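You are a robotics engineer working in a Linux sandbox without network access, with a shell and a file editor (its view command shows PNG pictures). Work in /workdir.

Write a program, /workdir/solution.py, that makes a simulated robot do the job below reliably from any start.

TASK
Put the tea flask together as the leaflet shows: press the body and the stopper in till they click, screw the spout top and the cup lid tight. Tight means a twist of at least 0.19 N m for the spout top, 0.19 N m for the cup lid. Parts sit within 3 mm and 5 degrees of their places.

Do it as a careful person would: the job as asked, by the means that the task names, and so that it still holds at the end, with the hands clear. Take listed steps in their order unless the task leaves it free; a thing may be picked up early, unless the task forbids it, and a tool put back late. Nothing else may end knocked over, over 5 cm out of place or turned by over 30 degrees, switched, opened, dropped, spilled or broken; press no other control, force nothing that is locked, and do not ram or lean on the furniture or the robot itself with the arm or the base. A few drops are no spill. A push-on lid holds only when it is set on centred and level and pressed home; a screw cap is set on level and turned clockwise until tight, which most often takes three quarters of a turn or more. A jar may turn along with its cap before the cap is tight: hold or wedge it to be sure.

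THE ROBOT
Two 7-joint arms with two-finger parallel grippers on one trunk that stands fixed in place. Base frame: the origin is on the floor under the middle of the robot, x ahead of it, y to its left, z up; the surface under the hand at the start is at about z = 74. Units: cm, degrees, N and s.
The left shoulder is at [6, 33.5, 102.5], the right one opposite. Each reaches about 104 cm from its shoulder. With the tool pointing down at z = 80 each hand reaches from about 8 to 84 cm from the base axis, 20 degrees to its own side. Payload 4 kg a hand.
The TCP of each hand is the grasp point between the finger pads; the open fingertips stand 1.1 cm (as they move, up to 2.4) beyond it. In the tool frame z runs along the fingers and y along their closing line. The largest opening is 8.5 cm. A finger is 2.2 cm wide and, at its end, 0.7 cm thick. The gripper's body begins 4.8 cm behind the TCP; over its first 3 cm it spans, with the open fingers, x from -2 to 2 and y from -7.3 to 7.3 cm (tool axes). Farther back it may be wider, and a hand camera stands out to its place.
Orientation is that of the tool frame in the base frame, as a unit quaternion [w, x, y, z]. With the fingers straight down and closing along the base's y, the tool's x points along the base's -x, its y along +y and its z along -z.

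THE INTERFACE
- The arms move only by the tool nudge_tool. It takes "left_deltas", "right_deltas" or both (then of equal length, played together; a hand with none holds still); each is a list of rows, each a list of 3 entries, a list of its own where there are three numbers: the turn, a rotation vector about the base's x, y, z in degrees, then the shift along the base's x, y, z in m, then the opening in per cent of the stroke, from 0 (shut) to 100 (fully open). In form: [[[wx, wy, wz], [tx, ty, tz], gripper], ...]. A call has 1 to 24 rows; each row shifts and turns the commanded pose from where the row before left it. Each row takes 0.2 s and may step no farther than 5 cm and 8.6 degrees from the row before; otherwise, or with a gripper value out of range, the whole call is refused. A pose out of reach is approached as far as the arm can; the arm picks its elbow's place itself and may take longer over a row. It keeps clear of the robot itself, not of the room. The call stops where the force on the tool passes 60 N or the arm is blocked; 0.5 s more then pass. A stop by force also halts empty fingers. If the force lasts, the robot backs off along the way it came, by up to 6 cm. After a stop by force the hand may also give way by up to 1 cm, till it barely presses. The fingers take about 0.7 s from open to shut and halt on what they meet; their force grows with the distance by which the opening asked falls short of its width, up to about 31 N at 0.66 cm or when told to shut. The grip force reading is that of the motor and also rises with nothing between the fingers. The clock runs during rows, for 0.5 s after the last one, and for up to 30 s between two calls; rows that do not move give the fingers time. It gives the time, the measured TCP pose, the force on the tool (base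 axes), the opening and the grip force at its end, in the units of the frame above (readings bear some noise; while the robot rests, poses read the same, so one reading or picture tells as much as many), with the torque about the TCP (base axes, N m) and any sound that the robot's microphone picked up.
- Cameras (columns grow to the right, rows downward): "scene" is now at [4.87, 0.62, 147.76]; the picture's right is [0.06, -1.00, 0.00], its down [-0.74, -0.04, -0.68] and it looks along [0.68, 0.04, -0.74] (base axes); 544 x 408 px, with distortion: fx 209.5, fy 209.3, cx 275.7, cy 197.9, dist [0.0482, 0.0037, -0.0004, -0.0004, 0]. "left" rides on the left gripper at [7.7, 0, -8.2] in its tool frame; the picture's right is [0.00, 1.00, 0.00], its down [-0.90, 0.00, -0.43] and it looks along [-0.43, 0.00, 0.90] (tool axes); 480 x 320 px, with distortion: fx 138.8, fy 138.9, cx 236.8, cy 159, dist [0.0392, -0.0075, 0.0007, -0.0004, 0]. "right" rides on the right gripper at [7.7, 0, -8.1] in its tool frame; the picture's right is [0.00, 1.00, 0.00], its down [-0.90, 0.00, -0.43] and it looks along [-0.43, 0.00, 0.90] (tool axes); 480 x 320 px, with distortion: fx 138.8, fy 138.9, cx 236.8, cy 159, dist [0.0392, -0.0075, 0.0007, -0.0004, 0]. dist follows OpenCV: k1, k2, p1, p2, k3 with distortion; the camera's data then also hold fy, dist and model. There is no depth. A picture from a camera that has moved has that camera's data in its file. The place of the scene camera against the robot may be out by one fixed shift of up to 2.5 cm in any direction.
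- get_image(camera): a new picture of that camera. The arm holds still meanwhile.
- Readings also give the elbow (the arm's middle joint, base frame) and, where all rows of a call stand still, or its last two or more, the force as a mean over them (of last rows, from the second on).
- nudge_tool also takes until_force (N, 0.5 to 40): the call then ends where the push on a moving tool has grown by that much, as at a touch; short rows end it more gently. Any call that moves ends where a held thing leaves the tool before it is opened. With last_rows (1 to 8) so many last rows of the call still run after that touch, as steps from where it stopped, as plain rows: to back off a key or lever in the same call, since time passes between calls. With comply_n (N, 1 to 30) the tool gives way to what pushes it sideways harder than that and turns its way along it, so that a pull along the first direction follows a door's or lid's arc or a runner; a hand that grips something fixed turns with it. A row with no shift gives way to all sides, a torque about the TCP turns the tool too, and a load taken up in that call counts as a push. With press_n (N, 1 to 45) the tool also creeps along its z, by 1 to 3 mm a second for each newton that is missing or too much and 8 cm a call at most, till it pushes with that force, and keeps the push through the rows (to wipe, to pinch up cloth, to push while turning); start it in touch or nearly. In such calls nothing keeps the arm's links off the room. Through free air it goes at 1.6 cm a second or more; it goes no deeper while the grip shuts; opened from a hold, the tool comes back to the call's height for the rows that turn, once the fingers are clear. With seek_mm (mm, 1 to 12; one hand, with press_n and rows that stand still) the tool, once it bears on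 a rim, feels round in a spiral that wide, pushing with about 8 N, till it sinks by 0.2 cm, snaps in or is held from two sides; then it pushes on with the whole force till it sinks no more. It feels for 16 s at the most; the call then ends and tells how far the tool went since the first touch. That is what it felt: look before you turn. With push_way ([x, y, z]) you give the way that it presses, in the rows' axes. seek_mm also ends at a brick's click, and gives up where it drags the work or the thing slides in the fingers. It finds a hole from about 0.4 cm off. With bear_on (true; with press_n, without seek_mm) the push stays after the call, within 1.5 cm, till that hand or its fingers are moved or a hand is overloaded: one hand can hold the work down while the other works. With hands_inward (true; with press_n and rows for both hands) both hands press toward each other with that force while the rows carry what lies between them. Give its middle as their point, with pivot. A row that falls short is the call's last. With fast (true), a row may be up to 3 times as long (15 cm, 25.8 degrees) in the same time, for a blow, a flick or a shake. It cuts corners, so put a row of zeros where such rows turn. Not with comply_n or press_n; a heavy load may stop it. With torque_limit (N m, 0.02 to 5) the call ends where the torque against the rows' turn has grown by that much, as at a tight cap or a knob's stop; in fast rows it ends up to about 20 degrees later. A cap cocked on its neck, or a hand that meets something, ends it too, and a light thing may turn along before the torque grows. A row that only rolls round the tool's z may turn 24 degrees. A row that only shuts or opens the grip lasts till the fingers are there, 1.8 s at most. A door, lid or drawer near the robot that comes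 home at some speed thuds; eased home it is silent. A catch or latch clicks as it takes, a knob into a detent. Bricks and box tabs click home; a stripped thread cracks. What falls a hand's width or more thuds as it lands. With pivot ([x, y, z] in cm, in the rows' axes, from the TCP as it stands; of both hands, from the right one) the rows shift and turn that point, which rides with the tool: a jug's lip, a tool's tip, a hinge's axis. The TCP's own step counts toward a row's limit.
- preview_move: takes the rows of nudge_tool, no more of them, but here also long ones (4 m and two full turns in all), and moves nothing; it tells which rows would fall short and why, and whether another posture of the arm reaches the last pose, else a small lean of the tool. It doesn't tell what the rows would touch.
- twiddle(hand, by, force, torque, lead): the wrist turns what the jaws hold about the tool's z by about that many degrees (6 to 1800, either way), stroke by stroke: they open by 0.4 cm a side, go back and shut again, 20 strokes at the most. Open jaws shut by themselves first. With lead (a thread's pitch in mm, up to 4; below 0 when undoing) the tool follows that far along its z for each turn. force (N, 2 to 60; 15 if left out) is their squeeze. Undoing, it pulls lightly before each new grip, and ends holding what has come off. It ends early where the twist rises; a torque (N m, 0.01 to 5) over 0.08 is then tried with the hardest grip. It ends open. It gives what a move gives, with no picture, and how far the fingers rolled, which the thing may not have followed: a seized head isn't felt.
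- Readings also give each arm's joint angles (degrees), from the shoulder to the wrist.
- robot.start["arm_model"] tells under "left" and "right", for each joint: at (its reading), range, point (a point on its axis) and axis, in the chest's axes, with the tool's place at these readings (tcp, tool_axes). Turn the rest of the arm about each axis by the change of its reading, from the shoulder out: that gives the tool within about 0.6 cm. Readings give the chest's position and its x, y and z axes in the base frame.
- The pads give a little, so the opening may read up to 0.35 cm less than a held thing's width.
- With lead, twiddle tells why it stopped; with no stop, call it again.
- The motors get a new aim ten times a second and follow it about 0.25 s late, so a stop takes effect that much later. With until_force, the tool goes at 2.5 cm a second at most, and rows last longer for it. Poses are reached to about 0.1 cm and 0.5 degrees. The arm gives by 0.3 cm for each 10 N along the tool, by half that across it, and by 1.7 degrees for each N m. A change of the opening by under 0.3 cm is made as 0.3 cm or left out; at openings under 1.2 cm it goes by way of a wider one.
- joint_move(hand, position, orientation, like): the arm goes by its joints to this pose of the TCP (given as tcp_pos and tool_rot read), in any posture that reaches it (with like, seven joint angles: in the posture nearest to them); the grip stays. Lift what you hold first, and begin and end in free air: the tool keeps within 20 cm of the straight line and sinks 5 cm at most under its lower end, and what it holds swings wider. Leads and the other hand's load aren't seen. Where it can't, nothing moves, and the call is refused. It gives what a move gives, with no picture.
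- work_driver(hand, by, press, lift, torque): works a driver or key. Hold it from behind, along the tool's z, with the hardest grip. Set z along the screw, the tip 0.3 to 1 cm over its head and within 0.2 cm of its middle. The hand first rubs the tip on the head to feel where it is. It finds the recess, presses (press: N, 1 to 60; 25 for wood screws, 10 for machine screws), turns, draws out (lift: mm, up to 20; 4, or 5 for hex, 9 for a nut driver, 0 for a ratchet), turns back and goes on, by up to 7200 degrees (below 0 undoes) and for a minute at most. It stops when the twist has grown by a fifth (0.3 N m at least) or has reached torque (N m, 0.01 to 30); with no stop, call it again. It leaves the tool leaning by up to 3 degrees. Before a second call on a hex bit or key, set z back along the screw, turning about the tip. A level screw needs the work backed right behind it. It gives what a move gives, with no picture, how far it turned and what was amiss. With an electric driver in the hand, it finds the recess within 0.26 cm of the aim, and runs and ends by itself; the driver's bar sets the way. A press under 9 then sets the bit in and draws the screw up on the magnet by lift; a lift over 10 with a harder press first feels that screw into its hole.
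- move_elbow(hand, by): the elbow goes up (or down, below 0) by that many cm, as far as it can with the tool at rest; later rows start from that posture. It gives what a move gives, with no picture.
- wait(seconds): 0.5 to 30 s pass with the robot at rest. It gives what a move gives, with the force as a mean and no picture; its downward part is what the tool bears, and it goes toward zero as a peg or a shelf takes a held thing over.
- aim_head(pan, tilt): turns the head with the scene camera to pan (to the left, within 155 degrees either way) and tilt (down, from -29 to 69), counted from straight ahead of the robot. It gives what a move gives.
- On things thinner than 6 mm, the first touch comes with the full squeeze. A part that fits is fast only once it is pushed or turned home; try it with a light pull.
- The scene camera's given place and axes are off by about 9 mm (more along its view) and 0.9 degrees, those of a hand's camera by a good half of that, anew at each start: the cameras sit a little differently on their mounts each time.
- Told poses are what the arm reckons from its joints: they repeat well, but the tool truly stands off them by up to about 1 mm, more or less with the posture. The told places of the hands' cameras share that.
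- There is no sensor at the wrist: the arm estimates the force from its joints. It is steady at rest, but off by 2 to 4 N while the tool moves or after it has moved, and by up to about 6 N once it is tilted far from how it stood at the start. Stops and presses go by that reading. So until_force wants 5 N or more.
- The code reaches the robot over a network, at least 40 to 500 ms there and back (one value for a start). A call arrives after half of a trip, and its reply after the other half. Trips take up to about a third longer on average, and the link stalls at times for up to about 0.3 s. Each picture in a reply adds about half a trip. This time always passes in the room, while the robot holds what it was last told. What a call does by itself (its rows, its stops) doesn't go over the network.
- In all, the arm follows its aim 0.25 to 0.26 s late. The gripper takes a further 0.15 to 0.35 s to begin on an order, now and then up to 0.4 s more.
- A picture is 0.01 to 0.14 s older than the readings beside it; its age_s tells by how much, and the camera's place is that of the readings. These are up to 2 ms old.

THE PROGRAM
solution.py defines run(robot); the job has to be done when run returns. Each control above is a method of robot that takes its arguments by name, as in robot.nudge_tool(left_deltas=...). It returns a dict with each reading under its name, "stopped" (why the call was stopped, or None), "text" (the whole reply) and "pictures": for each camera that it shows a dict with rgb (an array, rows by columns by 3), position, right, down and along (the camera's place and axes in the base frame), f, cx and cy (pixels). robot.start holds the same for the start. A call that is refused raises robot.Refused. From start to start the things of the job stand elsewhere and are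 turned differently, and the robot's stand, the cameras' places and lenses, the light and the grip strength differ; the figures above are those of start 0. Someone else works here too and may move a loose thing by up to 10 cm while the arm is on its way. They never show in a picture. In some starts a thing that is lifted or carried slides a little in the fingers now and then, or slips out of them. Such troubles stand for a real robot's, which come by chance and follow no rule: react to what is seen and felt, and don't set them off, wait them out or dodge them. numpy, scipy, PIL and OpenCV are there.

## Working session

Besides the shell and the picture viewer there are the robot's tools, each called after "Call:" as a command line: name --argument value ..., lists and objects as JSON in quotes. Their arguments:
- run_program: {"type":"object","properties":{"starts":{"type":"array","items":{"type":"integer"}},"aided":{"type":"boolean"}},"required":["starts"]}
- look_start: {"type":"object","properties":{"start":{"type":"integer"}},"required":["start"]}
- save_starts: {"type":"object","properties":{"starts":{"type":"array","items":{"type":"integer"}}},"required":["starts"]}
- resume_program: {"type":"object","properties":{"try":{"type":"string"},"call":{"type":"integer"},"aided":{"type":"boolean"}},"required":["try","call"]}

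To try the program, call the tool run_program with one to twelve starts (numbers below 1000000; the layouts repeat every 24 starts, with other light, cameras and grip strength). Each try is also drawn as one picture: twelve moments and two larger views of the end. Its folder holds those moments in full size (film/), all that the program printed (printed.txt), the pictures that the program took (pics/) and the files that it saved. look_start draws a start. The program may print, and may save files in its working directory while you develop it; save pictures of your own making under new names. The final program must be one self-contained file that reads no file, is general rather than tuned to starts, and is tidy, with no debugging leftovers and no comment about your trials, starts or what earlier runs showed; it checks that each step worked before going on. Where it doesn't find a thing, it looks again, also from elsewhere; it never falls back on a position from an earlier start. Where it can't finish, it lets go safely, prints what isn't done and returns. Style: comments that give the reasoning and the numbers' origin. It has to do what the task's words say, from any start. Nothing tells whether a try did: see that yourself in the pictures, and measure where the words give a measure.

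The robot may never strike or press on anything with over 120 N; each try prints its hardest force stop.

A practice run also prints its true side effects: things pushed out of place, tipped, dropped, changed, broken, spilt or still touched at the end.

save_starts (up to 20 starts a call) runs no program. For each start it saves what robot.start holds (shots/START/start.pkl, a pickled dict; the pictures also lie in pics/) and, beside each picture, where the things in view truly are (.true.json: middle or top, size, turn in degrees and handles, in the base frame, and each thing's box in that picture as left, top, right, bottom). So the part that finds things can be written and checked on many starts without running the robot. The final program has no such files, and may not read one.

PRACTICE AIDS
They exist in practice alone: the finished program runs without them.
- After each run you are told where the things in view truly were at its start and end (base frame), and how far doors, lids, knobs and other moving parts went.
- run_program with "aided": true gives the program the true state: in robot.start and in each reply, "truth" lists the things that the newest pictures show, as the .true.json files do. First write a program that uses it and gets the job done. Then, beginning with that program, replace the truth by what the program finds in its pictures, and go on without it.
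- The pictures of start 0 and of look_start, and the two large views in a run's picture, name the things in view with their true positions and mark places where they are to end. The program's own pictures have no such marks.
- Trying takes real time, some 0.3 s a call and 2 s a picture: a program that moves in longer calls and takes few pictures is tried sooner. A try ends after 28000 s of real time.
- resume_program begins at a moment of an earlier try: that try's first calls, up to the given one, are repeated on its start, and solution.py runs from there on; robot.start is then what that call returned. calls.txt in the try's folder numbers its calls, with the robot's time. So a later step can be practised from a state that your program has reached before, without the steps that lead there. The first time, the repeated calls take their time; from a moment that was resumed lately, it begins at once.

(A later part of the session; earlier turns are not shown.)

```bash
cd /workdir; ls; wc -l src/*.py; diff -ru tmp/src_d src
```

```text
dev
pics
runs
shots
solution.py
src
start0
tmp
   115 src/10_head.py
   217 src/20_parts.py
   428 src/30_vision.py
   189 src/40_arms.py
   283 src/50_plan.py
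   779 src/60_job.py
  2011 total
diff -ru tmp/src_d/20_parts.py src/20_parts.py
--- tmp/src_d/20_parts.py	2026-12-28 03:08:42.254155463 +0000
+++ src/20_parts.py	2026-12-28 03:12:16.998807854 +0000
@@ -154,7 +154,7 @@
     (2.25, 4.4, BLACK)]], 1.2, (0, 90, 147))
 STOPPER = Part("stopper", [[
     (0, 0, RED), (0.68, 0, RED), (0.75, 0.08, RED), (0.75, 0.8, RED), (1.2, 0.8, RED),
-    (1.2, 1.9, RED), (1.1, 2.0, RED), (0, 2.0, RED)]], 0.95, (0, 90, 180))
+    (1.2, 1.9, RED), (1.1, 2.0, RED), (0, 2.0, RED)]], 0.95, (0, 58, 90, 180))
 CUP = Part("cup lid", [[
     (2.38, 0, STEEL), (2.68, 0, STEEL), (2.74, 0.13, BLACK), (2.72, 1.2, STEEL), (2.7, 4.68, STEEL),
     (2.53, 4.8, TAN), (0, 4.8, TAN), (0, 4.5, HOLLOW), (2.38, 4.5, HOLLOW)]], 2.2, (0, 90, 180))
diff -ru tmp/src_d/30_vision.py src/30_vision.py
--- tmp/src_d/30_vision.py	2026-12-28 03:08:42.254412272 +0000
+++ src/30_vision.py	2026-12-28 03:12:16.998477800 +0000
@@ -243,7 +243,9 @@
     fit = fit_edges(picture, part, pose, (slack, slack, 0), swing, others, reach)
     if part is RING:
         fit = fit._replace(pose=turned_to_loop(picture, fit.pose))
-    return Sighting(likeness(picture, part, fit) * np.sqrt(ramp(fit.share, 0.2, 0.6)), fit)
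+    # Seen from below most parts have few edges, which are easily matched by chance.
+    trust = np.sqrt(ramp(fit.share, 0.2, 0.6)) * (0.88 if pose.tilt > 120 else 1)
+    return Sighting(trust * likeness(picture, part, fit), fit)
 
 
 def likeness(picture, part, fit, ground=0.75):
@@ -371,10 +373,8 @@
     sightings = []
     for tilt in tilts:
         orientations = [leaning(yaw + angle, tilt) for angle in (range(0, 360, 15) if tilt % 180 else [0])]
-        for pose in scan(picture, part, orientations, area, count):
-            score, fit = examine(picture, part, pose, others=others)
-            # Seen from below most parts have few edges, which are easily matched by chance.
-            sightings.append(Sighting(score * (0.88 if tilt > 120 else 1), fit))
+        sightings += [examine(picture, part, pose, others=others)
+                      for pose in scan(picture, part, orientations, area, count)]
     return sorted(sightings, key=lambda sighting: -sighting.score)
 
 
diff -ru tmp/src_d/60_job.py src/60_job.py
--- tmp/src_d/60_job.py	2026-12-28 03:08:42.253929495 +0000
+++ src/60_job.py	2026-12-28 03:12:16.999070490 +0000
@@ -268,18 +268,24 @@
         return hand is not None and self.look(hand, part)
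 
     def identify(self, part, spot):
-        """Looks closely at what might be a part. Steel may mirror the table, so if the likeness
-        is only faint, it is seen from other sides too."""
-        area, others = square(spot, 5), self.sure(part)
-        for turned in (0, 70, -70):
-            hand = self.visit(spot, 10 + part.height / 2, turned)
-            found = hand and likeliest(self.take(hand.side), part, part.tilts, area, others)
-            if not found or found[0].score < FAINT:
-                break
-            if found[0].score > FOUND:
-                self.record(part, found[0].fit.pose, 0.3)
-                return True
-        return False
+        """Looks closely at what might be a part, and if it is at all like it, from two more sides and
+        closer still: one view may suit several ways of lying, and steel may mirror the table."""
+        others, pictures, poses = self.sure(part), [], []
+        for turned, distance in ((0, 10), (70, 5), (-70, 5)):
+            hand = self.visit(spot, distance + part.height / 2, turned)
+            if hand:
+                pictures.append(self.take(hand.side))
+                found = likeliest(pictures[-1], part, part.tilts, square(spot, 3 if poses else 5), others)
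+                poses += [fit.pose for score, fit in found[:5] if score > FAINT]
+            if not poses:
+                return False
+            spot = poses[0].world(part.middle)
+        rivals = [[examine(picture, part, pose, others=others) for picture in pictures] for pose in poses]
+        score, fit = max(max(rivals, key=lambda views: sum(view.score for view in views)),
+                         key=lambda view: view.score)
+        if score > FOUND:
+            self.record(part, fit.pose, 0.3)
+        return score > FOUND
 
     def search_near(self, part, spot):
         """Looks for a part, lying in any way, around a spot."""
@@ -380,18 +386,21 @@
         self.missed.pop(part, None)
         hand.move(hand.pose.shifted(2 * UP), step=1.0)
 
-    def set_down(self, hand, tool, pose):
-        """Lowers the load till it touches the table, lets go, and looks at how it has come to rest."""
+    def set_down(self, hand, tool, pose, doubtful):
+        """Lowers the load till it touches the table, lets go, and looks at where it has come to rest;
+        from all sides if it is doubtful how it sat in the fingers."""
         part, _, width = hand.load
         self.travel(hand, tool.shifted(1.8 * UP))
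         hand.feel_down(hand.pose.p[2] - tool.p[2], 0.2, TOUCH)      # it may have slid down a little
         hand.open(width + PLAY)
-        if pose.tilt < 60:
+        if pose.tilt < 55:
             pose = part.resting(pose.world(part.middle), leaning(bearing(pose.R[:, 0])))
         self.record(part, pose, 2.0)
         hand.move(self.bench.hover(part, pose, tool, width), step=1.2)
         hand.open()
         self.look(hand, part)
+        if doubtful:
+            self.identify(part, pose.world(part.middle))
 
     def set_out(self):
         """Makes one move toward having all parts ready. Tells whether one was needed."""
@@ -413,11 +422,10 @@
             move = bench.next_move(part, self.free_hands(), stuck if part in crowding else ())
             if move:
                 grasp, (tool, pose) = move
-                righted = bench.poses[part].tilt > 60 > pose.tilt
+                righted = bench.poses[part].tilt > 55 > pose.tilt
                 self.pick(part, grasp)
-                self.set_down(grasp.hand, tool, pose)
-                if righted and part.height < BODY.height:      # lying, a short part's ends look alike
-                    self.identify(part, pose.world(part.middle))
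+                # Only a long part shows plainly which way round it lies.
+                self.set_down(grasp.hand, tool, pose, righted and part.height < BODY.height)
                 return True
         if not bench.station:
             raise GiveUp(f"no hand can get at the {unready[0].name}")
@@ -695,7 +703,7 @@
         for tilt in sorted(part.tilts):
             release = self.bench.carry(hand, hand.pose, hand.load, spots, tilt, lambda pose: True)
             if release:
-                self.set_down(hand, *release)
+                self.set_down(hand, *release, doubtful=True)
                 return
         raise GiveUp(f"there is no room to put the {part.name} down")
 
```

```bash
cd /workdir; cat src/60_job.py
```

```text
# ---------------------------------------------------------------------------------------------
# Keeping track of the parts
# ---------------------------------------------------------------------------------------------

FOUND = 0.45              # a part that is there scores over a half, clutter and shadows under 0.4
FAR = 5.0                 # the doubt about a place that only the scene camera has given
FAINT = 0.32              # enough where it is expected: bare steel may mirror the table
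MIMICS = (BASKET, LID)    # their grey rings also fit on bigger parts, so they are looked for last
TOUCH, BUMP = 6.0, 10.0   # N; the force reading wanders by up to 4 N in a move
# The hands turn over in these poses, high above everything and away from the wall. With them go
# joint angles that have the elbow up; the last are those at home.
HIGH_LEFT, LEFT_POSTURE = Pose(np.array([50.0, 15.0, 108.0]), pointing(-23)), [23, 24, 0, 70, 0, 86, 0]
HIGH_DOWN, DOWN_POSTURE = Pose(np.array([50.0, -39.0, 108.0]), pointing(0)), [-9, 20, 0, 77, 0, 83, 8]
HIGH_LEVEL, LEVEL_POSTURE = level_pose(HOME, 20, 34), [-40, 40, -11, 107, 121, -100, -32]
HOME_POSTURE = [-9, 18, 0, 124, 0, 68, 9]


class Watcher:
    """Moves the cameras about and keeps the bench up to date."""

    def __init__(self, robot):
        self.robot = robot
        self.left, self.right = Hand(robot, "left"), Hand(robot, "right")
        self.bench = Bench(self.left, self.right)
        self.mounts = {"left": Mount(0.7, 5.0), "right": Mount(0.7, 5.0), "scene": Mount(2.0, 0.2)}
        self.doubt = {}               # how far each known place may be off
        self.stay = {}                # a new token for a part each time it has been moved
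        self.lost = {}                # where the missing parts were last seen, or None
        self.suspects = set()         # parts that may have been moved and need a close look
        self.doubted = set()          # the stays that have been suspected before
        self.surveyed = False

    def take(self, camera):
        shot = self.robot.get_image(camera=camera)["pictures"][camera]
        picture = Picture(camera, shot, [box for hand in (self.left, self.right)
                                         for box in hand.boxes(hand.side == camera)])
        return self.prepared(picture)

    def prepared(self, picture):
        self.mounts[picture.camera].correct(picture)
        picture.survey_table(self.bench.leaflet, 1.0 if picture.camera == "scene" else 0.3)
        return picture

    def record(self, part, pose, doubt):
        """Enters a part at a new place."""
        self.lost.pop(part, None)
        self.suspects.discard(part)
        self.bench.poses[part], self.doubt[part], self.stay[part] = pose, doubt, object()

    def lose(self, part, spot):
        self.bench.poses.pop(part, None)
        self.suspects.discard(part)
        self.lost[part] = spot

    def suspect(self, part):
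        """Only once for each stay, since shine or shade may make a part hard to see for good."""
        if self.stay[part] not in self.doubted:
            self.doubted.add(self.stay[part])
            self.suspects.add(part)

    def sure(self, but):
        """The other parts whose places are known well enough to tell what they hide."""
        return [(part, pose) for part, pose in self.bench.others(but) if self.doubt[part] < 1.5]

    # Moving about

    def travel(self, hand, goal, also=()):
        """Goes to a goal over all that is known. A load comes down by feel: something may be there now."""
        if hand is self.left and hand.swivel > 45:        # that elbow would stay out, and meet the wall
            hand.call("move_elbow", hand=hand.side, by=25)
        obstacles = np.array([*self.bench.obstacles(hand), *also])
        way = self.bench.way(hand, hand.pose, goal, hand.load, obstacles)
        if way is None:
            raise Mishap(f"the {hand.side} hand has no way to its goal")
        way = [hand.pose, *way]
        peak = max(range(len(way)), key=lambda k: (round(way[k].p[2], 1), k))
        if hand.load and way[peak].p[2] > goal.p[2] + 1:
            hand.move(*way[:peak + 1], step=3.6)
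            hand.move(*way[peak + 1:], step=2.0, until_force=2 * BUMP)
        else:
            hand.move(*way[1:], step=3.6)

    def unflip(self, hand):
        """The plans count on the wrist's being bent the usual way. Only a move by the joints bends it
        back, and the tool swings wide in that, so it is made high up."""
        if hand.flipped:
            hand.move(hand.drawn_in(hand.pose.shifted(max(0, 103 - hand.pose.p[2]) * UP)), step=3.0)
            hand.swing(*((HIGH_LEFT, LEFT_POSTURE) if hand is self.left else (HIGH_DOWN, DOWN_POSTURE)))

    def park(self, hand):
        """Takes a hand home, and brings its elbow back up if that has swung aside."""
        if hand is self.right and self.bench.station:
            self.leave_station()
        self.unflip(hand)
        if np.linalg.norm(hand.pose.p - hand.home.p) > 2:
            self.travel(hand, hand.home)
        if abs(hand.swivel) > 30:
            hand.swing(hand.home, HOME_POSTURE)

    def make_room(self, hand):
        """Only one hand at a time works over the table."""
        if hand is self.right:
            self.park(self.left)
        elif not self.bench.station:
            self.park(self.right)
        if abs(hand.swivel) > 80 or hand.flipped:
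            self.park(hand)

    def back_off(self):
        """The right hand lets go of the flask, draws back and rises."""
        right = self.right
        self.park(self.left)
        if self.bench.station == "holding":
            right.open()
            self.bench.station = "watching"
            right.move(right.pose.shifted(-WATCH_FROM * EY), step=1.5)
        right.move(right.pose.shifted(max(0, 94 - right.pose.p[2]) * UP), HIGH_LEVEL, step=3.0)

    def leave_station(self):
        self.back_off()
        self.right.swing(HIGH_DOWN, DOWN_POSTURE)
        self.bench.station = None

    def free_hands(self):
        return (self.left,) if self.bench.station else (self.left, self.right)

    def visit(self, spot, distance, turned=0):
        """Brings the nearest free hand's camera to a spot. Returns that hand, or None if none can."""
        for hand in sorted(self.free_hands(), key=lambda hand: flat(spot - hand.shoulder)):
            for extra in (0, 4, 8):
                view = self.bench.view(hand, spot, distance + extra, turned)
                if view:
                    self.make_room(hand)
                    self.travel(hand, view)
                    return hand
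        return None

    # Looking

    def nearest(self, spot):
        poses = self.bench.poses
        return min(poses, key=lambda part: flat(poses[part].world(part.middle) - spot))

    def locate(self, picture, part):
        """A sighting of a part at or near its known place, or None."""
        pose, doubt, others = self.bench.poses[part], self.doubt[part], self.sure(part)
        distance = np.linalg.norm(pose.p - picture.pose.p)
        picture.exclude([other for other in others if np.linalg.norm(other[1].p - picture.pose.p) < distance])
        best = examine(picture, part, pose, others=others)
        if best.score < 0.55 or doubt > 1:
            tilt = min(part.tilts, key=lambda tilt: abs(tilt - pose.tilt))
            area = square(pose.world(part.middle), doubt + 1.5)
            rivals = likeliest(picture, part, [tilt], area, others, yaw=bearing(pose.R[:, 0]))
            # What lies nearer to another part's place is likelier to be that part.
            rivals = [rival for rival in rivals if self.nearest(rival.fit.pose.world(part.middle)) is part]
            best = max([best] + rivals, key=lambda sighting: sighting.score)
        expected = doubt < FAR and flat(best.fit.pose.p - pose.p) < 0.8
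        return best if best.score > (FAINT if expected else FOUND) else None

    def look(self, hand, target=None):
        """Checks and refines the places of the parts that a hand's camera sees well. Tells whether
        the target was found; if not, that counts as lost."""
        picture, mount, poses = self.take(hand.side), self.mounts[hand.side], self.bench.poses
        distance = {part: np.linalg.norm(pose.world(part.middle) - picture.pose.p)
                    for part, pose in poses.items()}
        for part in sorted(poses, key=distance.get):
            pose, others = poses[part], self.sure(part)
            plain = (part in PARTS and distance[part] < min(32, 1.6 * (picture.pose.p[2] - TABLE))
                     and picture.inside(picture.project(pose.world(part.middle)), 25)
                     and visible_edges(picture, part, pose, others)[4] > 0.8)
            if not plain and part is not target:
                continue
            sighting = self.locate(picture, part)
            if sighting is None:
                if part is target:
                    self.lose(part, pose.world(part.middle))
                elif self.doubt[part] < 1:
                    self.suspect(part)
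                continue
            self.suspects.discard(part)
            # An error of a pixel grows with the distance, and again as the view gets more slanted.
            seen, doubt = sighting.fit.pose, 0.6 * (distance[part] / 30) ** 2
            moved = flat(seen.world(part.middle) - pose.world(part.middle))
            if moved > max(self.doubt[part], 2.0 if len(mount.notes) < 12 else 1.0):
                self.record(part, seen, doubt)
            elif part is target or doubt < self.doubt[part]:
                poses[part], self.doubt[part] = seen, doubt
            if seen.tilt < 5 and len(mount.notes) < 60:
                mount.note(picture, part, seen, others, self.stay[part], seen)
        if len(mount.notes) > mount.solved:
            mount.solve()
        return target in poses

    def glance(self, strict=False):
        """Notes the parts that the head doesn't see in their places; unless strict, hidden ones pass."""
        picture = self.take("scene")
        for part, pose in self.bench.poses.items():
            if part in PARTS:
                score, fit = examine(picture, part, pose, others=self.sure(part))
                if score < FAINT and strict:
                    self.suspects.add(part)
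                elif score < FAINT and fit.share > 0.8:
                    self.suspect(part)

    def calibrate(self, hand, tried):
        """Looks at one part from several sides and heights, which tells how the camera sits.
        Prefers a part that hasn't been tried, and returns those that it has looked at."""
        poses, used = self.bench.poses, []
        self.make_room(hand)
        for turned, distance, aside in ((0, 16, (0, 0)), (75, 10, (-1, 3)), (20, 15, (6, -7)),
                                        (-70, 8, (3, 2)), (-20, 7, (0, -1))):
            targets = [part for part in poses if poses[part].tilt < 5]
            targets.sort(key=lambda part: abs(flat(poses[part].p - hand.shoulder) - 52) + 30 * (part in tried)
                         + 12 * (part in (*MIMICS, RING)))           # these show the weakest edges
            for part in targets:
                view = self.bench.view(hand, poses[part].world(part.middle), distance, turned, aside)
                if view:
                    self.travel(hand, view)
                    self.look(hand, part)
                    used.append(part)
                    break
            if turned != -20:             # places are no better yet than the camera is known
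                for part in poses:
                    self.doubt[part] = max(self.doubt[part], 1.4)
        return used

    def find_leaflet(self):
        """Returns a picture of the whole table, with the leaflet found in it."""
        for pan, tilt in ((0, 52), (0, 44), (14, 48), (-14, 48)):
            self.robot.aim_head(pan=pan, tilt=tilt)
            picture = self.take("scene")
            self.bench.leaflet = Leaflet.find(picture)
            if self.bench.leaflet:
                return self.prepared(picture)
        raise GiveUp("the leaflet isn't to be seen, so the arms can't keep clear of it")

    def survey(self):
        """Finds the leaflet and the parts, and learns how the three cameras sit."""
        bench = self.bench
        for hand in (self.left, self.right):
            hand.swing(hand.home, HOME_POSTURE)
        scene, rough = self.find_leaflet(), {}
        for part in (BOOT, STOPPER, SLEEVE, SPOUT, RING, CUP, BODY, *MIMICS):      # the plainest first
            found = likeliest(scene, part, part.tilts[:1], ROOM, list(rough.items()), 6)
            if found and found[0].score > FOUND:
                rough[part] = found[0].fit.pose
                self.record(part, rough[part], FAR)
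            else:
                self.lose(part, None)
        for hand in (self.right, self.left):
            tried = []
            for _ in range(3):                # five measurements fix a camera's six unknowns well
                if len(self.mounts[hand.side].notes) < 5:
                    tried += self.calibrate(hand, tried)
        for part in sorted(rough, key=lambda part: -rough[part].p[1]):
            if part in bench.poses and self.doubt[part] > 1:
                self.confirm(part)
        for part, pose in rough.items():
            if part in bench.poses and pose.tilt < 5 and flat(bench.poses[part].p - pose.p) < FAR:
                self.mounts["scene"].note(scene, part, pose, (), part, bench.poses[part])
        self.mounts["scene"].solve()
        bench.leaflet = Leaflet.find(self.prepared(scene)) or bench.leaflet
        self.surveyed = True

    def confirm(self, part):
        """Has a hand's camera check a part's place from close by."""
        hand = self.visit(self.bench.poses[part].world(part.middle), 12 + part.height / 2)
        return hand is not None and self.look(hand, part)

    def identify(self, part, spot):
        """Looks closely at what might be a part, and if it is at all like it, from two more sides and
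        closer still: one view may suit several ways of lying, and steel may mirror the table."""
        others, pictures, poses = self.sure(part), [], []
        for turned, distance in ((0, 10), (70, 5), (-70, 5)):
            hand = self.visit(spot, distance + part.height / 2, turned)
            if hand:
                pictures.append(self.take(hand.side))
                found = likeliest(pictures[-1], part, part.tilts, square(spot, 3 if poses else 5), others)
                poses += [fit.pose for score, fit in found[:5] if score > FAINT]
            if not poses:
                return False
            spot = poses[0].world(part.middle)
        rivals = [[examine(picture, part, pose, others=others) for picture in pictures] for pose in poses]
        score, fit = max(max(rivals, key=lambda views: sum(view.score for view in views)),
                         key=lambda view: view.score)
        if score > FOUND:
            self.record(part, fit.pose, 0.3)
< truncated lines 288-471 >
...with its underside that high over the table."""
        return Pose(np.array([*self.bench.poses[self.bench.flask].p[:2], TABLE + height]), np.eye(3))

    def load_pose(self):
        return self.left.pose @ self.left.load.pose

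    def holding_at(self, spot):
        """The left tool's pose that holds its load upright with its underside at a spot. The fingers
        close along y, so only the right camera need tell how the load sits in them."""
        load = self.left.load
        R = pointing(0, load.upright)
        if np.linalg.norm(turn_between(self.left.pose.R, R)) < 1.0:
            R = self.left.pose.R
        return Pose(spot - R @ load.pose.p, R)

    def sight_flask(self, part):
        """Measures the flask's axis with the left camera, which looks down past the held part."""
        bench, host, load = self.bench, JOINTS[part].host, self.left.load
        picture, flask = self.take("left"), bench.flask
        pose, held = bench.poses[flask], [(load.part, self.load_pose())]
        # A part that sits as it was gripped matches by 0.4 or more. One that has swung would hang lower.
        if max(fit_edges(picture, part, self.load_pose().shifted(-slid * UP), (0.3, 0.1, 0.3), (0, 4, 0),
                         reach=5.0).match for slid in (0, 0.5)) < 0.28:
            raise Mishap(f"the {part.name} has turned in the fingers")
        fit = fit_edges(picture, flask, pose, (0.3, 0.3, 0.02), others=held, reach=5.0)
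        if bench.station != "holding":
            self.check_flask(picture, fit)
        if host in (BASKET, SPOUT):               # these needn't be quite on the body's axis
            seat = JOINTS[host].seat * UP
            fit = fit_edges(picture, host, fit.pose.shifted(seat), (0.1, 0.1, 0.02), reach=2.0,
                            others=held + [(assembled([BODY, RING]), fit.pose)])
        bench.poses[flask] = Pose(np.array([*fit.pose.p[:2], TABLE]), np.eye(3))

    def side_picture(self, others=()):
        """A picture by the right camera, shifted so that it has the flask where the left hand has it."""
        picture, flask = self.take("right"), self.bench.flask
        pose = self.bench.poses[flask]
        fit = fit_edges(picture, flask, pose, (0.3, 0.15, 0.15), others=others, reach=6.0)
        picture.pose = picture.pose.shifted(pose.p - fit.pose.p)
        return picture

    def sight_load(self):
        """Measures with the right camera how the load has slid and tipped between the fingers.
        Tells whether it could."""
        left, flask = self.left, self.bench.flask
        part, expected = left.load.part, self.load_pose()
        picture = self.side_picture([(part, expected)])
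        fits = [fit_edges(picture, part, expected.shifted(dx * EX + dz * UP), (0.3, 0.1, 0.3), (0, 4, 0),
                          [(flask, self.bench.poses[flask])], 5.0)
                for dx, dz in ((0, 0), (0, -0.5), (0.4, 0), (-0.4, 0))]
        fit = max(fits, key=lambda fit: fit.match - 0.1 * np.linalg.norm(fit.pose.p - expected.p))
        clear = fit.match > 0.4 and fit.share > 0.3
        if clear:
            left.load = left.load._replace(pose=centred(left.pose.inverse() @ fit.pose))
        return clear or fit.match > 0.28

    def height(self):
        return self.load_pose().p[2] - TABLE

    def insert(self, part):
        """Lines the held part up over the flask and lowers it a little way into or onto its host.
        The fits have only 1 to 2 mm of play, so it is measured again just above the mouth."""
        left, joint, flask = self.left, JOINTS[part], self.bench.flask
        above, ready = flask.height + 1.3, joint.mouth + 0.35
        left.clicked = False
        self.travel(left, self.holding_at(self.on_axis(above).p - (part.radius + 3.2) * EX))
        self.sight_flask(part)
        left.move(self.holding_at(self.on_axis(above).p), step=2.0)
        seen = self.sight_load()
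        # x is measured against the flask itself, so where the part catches, y is tried on both sides.
        for offset in (0, 0.1, -0.1, 0.2, -0.2):
            left.settle(self.holding_at(self.on_axis(self.height()).p + offset * EY))
            if left.feel_down(self.height() - ready, 0.3, BUMP) > 0.4:
                raise Mishap(f"the {part.name} met the flask too soon")
            for _ in range(3):
                seen |= self.sight_load()
                if not seen:
                    raise Mishap(f"the {part.name} has turned in the fingers")
                before = left.pose.p
                left.settle(self.holding_at(self.on_axis(ready).p + offset * EY))
                if np.linalg.norm(left.pose.p - before) < 0.25:
                    break
            if left.feel_down(0.9, 0.08, TOUCH) < 0.3:
                return
            left.move(left.pose.shifted(0.7 * UP), step=0.5)
        raise Mishap(f"the {part.name} doesn't go in")

    def press_home(self, part):
        """Arm and pads give by 0.5 cm for each 10 N, so the press is aimed well past the seat."""
        for _ in range(2):
            if not self.left.clicked:
                self.left.feel_down(2.6, 0.14, PRESS)
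        if not self.left.clicked:
            raise Mishap(f"the {part.name} didn't click")
        self.fast.add(part)

    def screw_tight(self, part):
        """Lets a cap level itself on its thread, and turns it with a new grip on the flask's axis.
        The thread has two turns; the first call asks for two and a half."""
        tool, width = part.grip(self.on_axis(min(self.height(), JOINTS[part].stop)), pointing(0))
        self.left.open(width + 0.8)
        self.left.settle(tool)
        if not any("rose to the torque" in self.left.twist(900, TIGHT) for _ in range(3)):
            raise Mishap(f"the {part.name} doesn't get tight")
        self.fast.add(part)

    def withdraw(self, part):
        """Lets go and rises, slowly while the fingers are still beside the part."""
        left = self.left
        left.open(part.width(part.reach, np.inf) + 1.4)
        left.move(left.pose.shifted(1.5 * UP), step=0.6, rest=0)
        left.move(left.pose.shifted(7 * UP), step=2.0)

    def find_on_flask(self, part):
        """The part's pose if the right camera shows it on the flask, in its seat or higher up."""
        flask, joint = self.bench.flask, JOINTS[part]
        below = [(flask, self.bench.poses[flask])]
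        picture = self.side_picture([(part, self.on_axis(joint.seat))])
        best = (0.4, None)                # it scores about 0.5 or more if there, and 0.3 or less if not
        for height in np.arange(joint.seat, joint.mouth + 0.5, 0.4):
            fit = fit_edges(picture, part, self.on_axis(height), (0.15, 0.08, 0.25), (0, 3, 0), below)
            score = likeness(picture, part, fit, ground=0) - 0.03 * (height > joint.seat)
            if score > best[0]:
                best = (score, fit.pose)
        return best[1]

    def is_seated(self, part, pose):
        """The task allows 3 mm and 5 degrees."""
        off = pose.p - self.on_axis(JOINTS[part].seat).p
        return (pose.tilt < 4 and np.hypot(off[0], off[2]) < 0.27
                and (part in self.fast or part not in PRESSED + SCREWED))

    def search(self, part):
        """A part that went missing over the flask may well be on it."""
        spot, flask = self.lost[part], self.bench.poses.get(self.bench.flask)
        if (self.bench.station and flask is not None and part is PARTS[len(self.built)]
                and spot is not None and flat(spot - flask.p) < 9):
            self.perched = self.find_on_flask(part)
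            if self.perched:
                del self.lost[part]
                return
        super().search(part)

    def mount(self, part):
        """Brings a part to the flask, or takes it where it sits on it, and makes it fast."""
        bench, left = self.bench, self.left
        pose, self.perched = self.perched, None
        try:
            self.take_station(hold=part not in (BODY, SLEEVE))
            if pose is None:
                grasps = bench.grasps(left, part, bench.poses[part], [0])
                if not grasps:
                    raise Mishap(f"the {part.name} is hemmed in")
                self.pick(part, grasps[0])
                self.insert(part)
            else:
                self.regrip(part, pose)
            left.feel_down(max(0, self.height() - JOINTS[part].stop) + 0.1, 0.2, TOUCH)
            if part in PRESSED:
                self.press_home(part)
            if part in SCREWED:
                self.screw_tight(part)
            self.withdraw(part)
        finally:
            if part not in bench.poses and part not in self.lost and left.load is None:
                self.lose(part, bench.site)

    def regrip(self, part, pose):
        """Grips a part that sits on the flask. One that is cocked or still on the rim is set on anew,
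        and so is a cap that got tight short of its seat: that has crossed its thread."""
        left, joint = self.left, JOINTS[part]
        height = pose.p[2] - TABLE if part in SCREWED else max(pose.p[2] - TABLE, joint.stop)
        tool, width = part.grip(Pose(np.array([*pose.p[:2], TABLE + height]), np.eye(3)), pointing(0))
        left.aim = STROKE
        self.travel(left, tool.shifted((part.height - part.reach + 2) * UP), part.footprints(pose))
        self.grasp(left, part, pose, tool, width)
        crossed = part in SCREWED and part in self.fast
        self.fast.discard(part)
        if crossed and "come off" not in left.twist(-1100, 3 * TIGHT):
            left.open(width + PLAY)
            raise Mishap(f"the {part.name} doesn't come off")
        if crossed or pose.tilt > 4 or height > joint.mouth - 0.3:
            left.move(left.pose.shifted((self.bench.flask.height + 1.3 - self.height()) * UP), step=0.5)
            self.insert(part)

    def add(self, part):
        """Counts a part as built in: from now on it and those before it are one thing."""
        bench = self.bench
        self.built.append(part)
        self.perched, self.attempts, self.left.clicked = None, 0, False
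        if part is not BOOT:
            self.suspects.discard(bench.flask)
            pose = bench.poses.pop(bench.flask)
            bench.flask = assembled(self.built)
            self.record(bench.flask, pose, 0.2)
        print(f"the {part.name} is in place")

    def attempt(self, part):
        """One try at the next part. The boot only has to stand on the site."""
        self.attempts += 1
        if part is BOOT:
            self.add(part)
        elif self.attempts > 8:
            raise GiveUp(f"the {part.name} won't take its seat")
        else:
            self.mount(part)

    def recover(self):
        """Gets the hands empty and up after a mishap, and checks what it may have disturbed."""
        for hand in self.free_hands():
            if hand.load and not hand.holds(hand.load.width):
                self.lose(hand.load.part, hand.pose.p)
                hand.load = None
            if hand.load is None and hand.aim == 0:
                hand.open(hand.opening + PLAY)
            over_flask = flat(hand.pose.p - self.bench.site) < 9
            if hand.pose.p[2] < (100 if over_flask else 90):      # it may be around something
                higher = hand.drawn_in(hand.pose.shifted((4 if hand.load else 8) * UP))
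                hand.play([higher], 1.0, until_force=2 * BUMP)
            if hand.load:
                self.put_aside(hand)
            hand.aim = STROKE
        self.bench.unseen.clear()
        if self.surveyed:
            self.glance(strict=True)

    def put_aside(self, hand):
        """Sets down what a hand holds, upright if it can, wherever there is room. It may have been
        stopped by a part that has been moved: that would be within two radii, and a basket high."""
        part, (x, y, _) = hand.load.part, hand.pose.p
        self.bench.unseen.append([x, y, x, y, 7.0, TABLE + BASKET.height])
        spots = self.bench.free_spots(part, hand.pose.p) + self.bench.free_spots(part, hand.pose.p, True)
        for tilt in sorted(part.tilts):
            release = self.bench.carry(hand, hand.pose, hand.load, spots, tilt, lambda pose: True)
            if release:
                self.set_down(hand, *release, doubtful=True)
                return
        raise GiveUp(f"there is no room to put the {part.name} down")

    def finish(self):
        """Takes the hands away, and sees from the head that the flask stands by itself."""
        self.park(self.left)
        if self.bench.station:
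            self.back_off()
        else:
            self.park(self.right)
        picture, flask = self.take("scene"), self.bench.flask
        self.check_flask(picture, fit_edges(picture, flask, self.bench.poses[flask], (0.5, 0.5, 0.5)))

    def step(self):
        """Does what is next. Tells whether the job is done."""
        if not self.surveyed:
            self.survey()
        while self.lost:
            self.search(min(self.lost, key=lambda part: (part is LID, part is BASKET)))
        if self.perched:
            part = PARTS[len(self.built)]
            (self.add if self.is_seated(part, self.perched) else self.attempt)(part)
        elif self.suspects:
            self.confirm(self.suspects.pop())
        elif self.set_out():
            pass
        elif len(self.built) < len(PARTS):
            self.attempt(PARTS[len(self.built)])
        else:
            self.finish()
            return True
        return False

    def work(self):
        """Goes on step by step till the job is done, and takes up the thread again after each mishap."""
        for mishaps in range(20):
            try:
                if mishaps:
                    self.recover()
                while not self.step():
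                    pass
                return
            except Mishap as mishap:
                print(mishap)
        raise GiveUp("too much has gone wrong")

    def lower_loads(self):
        """The last resort: lowers what is still held till it touches something, and lets go."""
        for hand in self.free_hands():
            if hand.load:
                hand.feel_down(hand.pose.p[2] - TABLE, 0.5, TOUCH)
                hand.open(hand.opening + PLAY)
                hand.move(hand.pose.shifted(10 * UP), step=1.5)

    def let_go(self):
        """Puts down what is held and takes the hands away, as far as that can still be done."""
        for action in (self.recover, self.lower_loads,
                       lambda: self.park(self.left), lambda: self.park(self.right)):
            try:
                action()
            except (GiveUp, Mishap) as reason:
                print(reason)


def run(robot):
    job = Job(robot)
    try:
        job.work()
        print("the flask is together")
    except GiveUp as reason:
        job.let_go()
        missing = ", ".join(part.name for part in PARTS[len(job.built):]) or "standing the flask up"
        print(f"stopped: {reason}; not done: {missing}")
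```

```bash
cd /workdir; sed -n 286,475p src/60_job.py
```

```text
        if score > FOUND:
            self.record(part, fit.pose, 0.3)
        return score > FOUND

    def search_near(self, part, spot):
        """Looks for a part, lying in any way, around a spot."""
        hand = self.visit(np.array([*spot[:2], TABLE]), 20)
        found = hand and likeliest(self.take(hand.side), part, part.tilts, square(spot, 17), self.sure(part))
        return any(self.identify(part, fit.pose.world(part.middle))
                   for score, fit in (found or [])[:2] if score > FAINT)

    def search_from_head(self, part):
        """Has a hand look where the head suspects a part; at last with both hands out of its view."""
        self.park(self.left)
        for hand in (self.left, self.right) if self.bench.station else (self.right,):
            self.park(hand)
            found = likeliest(self.take("scene"), part, part.tilts, ROOM, self.sure(part))
            for score, fit in found[:2]:
                if score > FAINT and self.search_near(part, fit.pose.world(part.middle)):
                    return True
        return False

    def search(self, part):
        """Finds a lost part: where it was last, then from the head, then spot by spot. Before that
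        last, it is left lost for a new round without the parts that it may have been taken for."""
        spot, poses = self.lost[part], self.bench.poses
        if (spot is not None and self.search_near(part, spot)) or self.search_from_head(part):
            return
        mimics = [mimic for mimic in MIMICS if mimic in poses and part is not LID]
        for mimic in mimics:
            self.lose(mimic, poses[mimic].world(mimic.middle))
        spots = grid([38, 58, 78], [32, 12, -8, -28, -44])
        if not mimics and not any(self.search_near(part, spot) for spot in spots):
            raise GiveUp(f"the {part.name} can't be found")


# ---------------------------------------------------------------------------------------------
# The job
# ---------------------------------------------------------------------------------------------

PRESS = 35.0              # N; push fits take 30 N at the most
TIGHT = 0.4               # N m; twice what is asked, because the wrist's reading is rough


class Job(Watcher):
    """Handles the parts and builds the flask."""

    def __init__(self, robot):
        super().__init__(robot)
        self.built = []               # the parts that are in their seats
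        self.perched = None           # the next part's pose while it sits on the flask
        self.attempts = 0             # at mounting it
        self.moves = 0                # made in setting the parts out
        self.fast = set()             # the parts that have had their full press or twist
        self.missed = {}              # where a part was last expected and not seen before a pick

    # Picking up and setting down

    def grasp(self, hand, part, pose, tool, width):
        """Comes down on a part from straight above and grips it."""
        hand.aim = min(width + PLAY, STROKE)
        hand.move(tool.shifted((hand.pose.p[2] - tool.p[2]) * UP), rest=3)
        if hand.feel_down(hand.pose.p[2] - tool.p[2], 0.45, BUMP) > 0.4:
            raise Mishap(f"the fingers met something on the way to the {part.name}")
        if np.abs(hand.pose.p - tool.p).max() > 0.12:
            hand.settle(tool)
        if not hand.close(width):
            raise Mishap(f"the fingers didn't get hold of the {part.name}")
        hand.load = Load(part, centred(hand.pose.inverse() @ pose), width)

    def pick(self, part, grasp):
        """Takes a part from the table, after a last look at it and the others: they may have been moved."""
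        _, hand, tool, width = grasp
        bench, poses = self.bench, self.bench.poses
        planned = poses[part]
        bench.failed.append(tool)             # till it has worked
        self.make_room(hand)
        hand.aim = STROKE
        self.travel(hand, bench.hover(part, planned, tool, width))
        self.glance()
        if not self.look(hand, part):
            # If a search has found it here since the last miss, it is only hard to see from this side.
            spot = planned.world(part.middle)
            if part not in self.missed or flat(self.missed[part] - spot) > 1.0:
                self.missed[part] = spot
                raise Mishap(f"the {part.name} isn't where it was")
            self.record(part, planned, 0.3)
        for other in self.suspects:           # it may be in the way now
            raise Mishap(f"the {other.name} seems to have been moved")
        # The grip follows a small correction of the part's place; a large one calls for a new plan.
        pose, axis = poses[part], 0 if part is RING else 2
        swing = wrap(bearing(pose.R[:, axis]) - bearing(planned.R[:, axis])) * (part is RING or pose.lying)
        R = leaning(swing)
        tool = Pose(pose.world(part.middle) + R @ (tool.p - planned.world(part.middle)), R @ tool.R)
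        if (flat(tool.p - grasp.tool.p) > 1.5 or abs(swing) > 12 or abs(pose.tilt - planned.tilt) > 5
                or bench.difficulty(hand, part, pose, tool, width, bench.obstacles(hand, part)) == np.inf):
            raise Mishap(f"the {part.name} lies otherwise than planned")
        self.doubt[part] = 2.0
        self.grasp(hand, part, pose, tool, width)
        del poses[part], bench.failed[-1]
        self.missed.pop(part, None)
        hand.move(hand.pose.shifted(2 * UP), step=1.0)

    def set_down(self, hand, tool, pose, doubtful):
        """Lowers the load till it touches the table, lets go, and looks at where it has come to rest;
        from all sides if it is doubtful how it sat in the fingers."""
        part, _, width = hand.load
        self.travel(hand, tool.shifted(1.8 * UP))
        hand.feel_down(hand.pose.p[2] - tool.p[2], 0.2, TOUCH)      # it may have slid down a little
        hand.open(width + PLAY)
        if pose.tilt < 55:
            pose = part.resting(pose.world(part.middle), leaning(bearing(pose.R[:, 0])))
        self.record(part, pose, 2.0)
        hand.move(self.bench.hover(part, pose, tool, width), step=1.2)
        hand.open()
        self.look(hand, part)
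        if doubtful:
            self.identify(part, pose.world(part.middle))

    def set_out(self):
        """Makes one move toward having all parts ready. Tells whether one was needed."""
        bench = self.bench
        zone = np.array(bench.work_zone(True))
        unready = [part for part, pose in bench.poses.items() if not bench.ready(part, pose)]
        if not unready:
            return False
        # First what is in the way; the body last, so that the hands needn't pass it standing.
        unready.sort(key=lambda part: (part is BODY and bench.clearance(
            bench.poses[part].world(part.hull), zone) > 1.5, part is bench.flask))
        stuck = [bench.poses[part].world(part.middle) for part in unready]
        crowding = [part for part, pose in bench.others(bench.flask)
                    if part not in unready and any(flat(pose.p - point) < 14 for point in stuck)]
        self.moves += 1
        if self.moves > 60:                   # several times what setting out takes
            raise GiveUp("the parts can't be set out")
        for part in unready if bench.station else unready + crowding:
            move = bench.next_move(part, self.free_hands(), stuck if part in crowding else ())
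            if move:
                grasp, (tool, pose) = move
                righted = bench.poses[part].tilt > 55 > pose.tilt
                self.pick(part, grasp)
                # Only a long part shows plainly which way round it lies.
                self.set_down(grasp.hand, tool, pose, righted and part.height < BODY.height)
                return True
        if not bench.station:
            raise GiveUp(f"no hand can get at the {unready[0].name}")
        self.leave_station()
        return True

    # At the flask

    def take_station(self, hold):
        """Brings the right hand level beside the flask, and has it hold the body if asked."""
        bench, right = self.bench, self.right
        watch = level_pose(bench.site, WATCH_FROM)
        if bench.station is None:
            self.park(self.left)
            right.aim = STROKE
            self.travel(right, HIGH_DOWN)
            right.swing(HIGH_LEVEL, LEVEL_POSTURE)
            bench.station = "watching"
        if bench.station == "watching" and np.linalg.norm(right.pose.p - watch.p) > 1.5:
            self.back_off()
            right.move(watch.shifted(7 * UP), step=3.0)
            if right.feel_down(7, 0.5, BUMP) > 1:
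                raise Mishap("something lies in the right hand's way")
        if hold and bench.station != "holding":
            picture, flask = self.take("right"), bench.flask
            fit = fit_edges(picture, flask, bench.poses[flask], (0.5, 0.1, 0.3), reach=6.0)
            self.check_flask(picture, fit)
            right.move(level_pose(fit.pose.p, 3), step=2.0)
            right.play([level_pose(fit.pose.p, 0)], 0.5, until_force=BUMP)
            right.settle(level_pose(fit.pose.p, 0))
            bench.station = "holding"
            if not right.close(2 * BODY.radius):
                self.back_off()
                self.lose(flask, bench.site)
                raise Mishap("the right hand didn't get hold of the flask")

    def check_flask(self, picture, fit):
        if likeness(picture, self.bench.flask, fit, ground=0) < FAINT:
            self.lose(self.bench.flask, self.bench.site)
            raise Mishap("the flask isn't where it was")

    def on_axis(self, height):
        """A part's pose on the flask's axis, with its underside that high over the table."""
        return Pose(np.array([*self.bench.poses[self.bench.flask].p[:2], TABLE + height]), np.eye(3))

    def load_pose(self):
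        return self.left.pose @ self.left.load.pose
```

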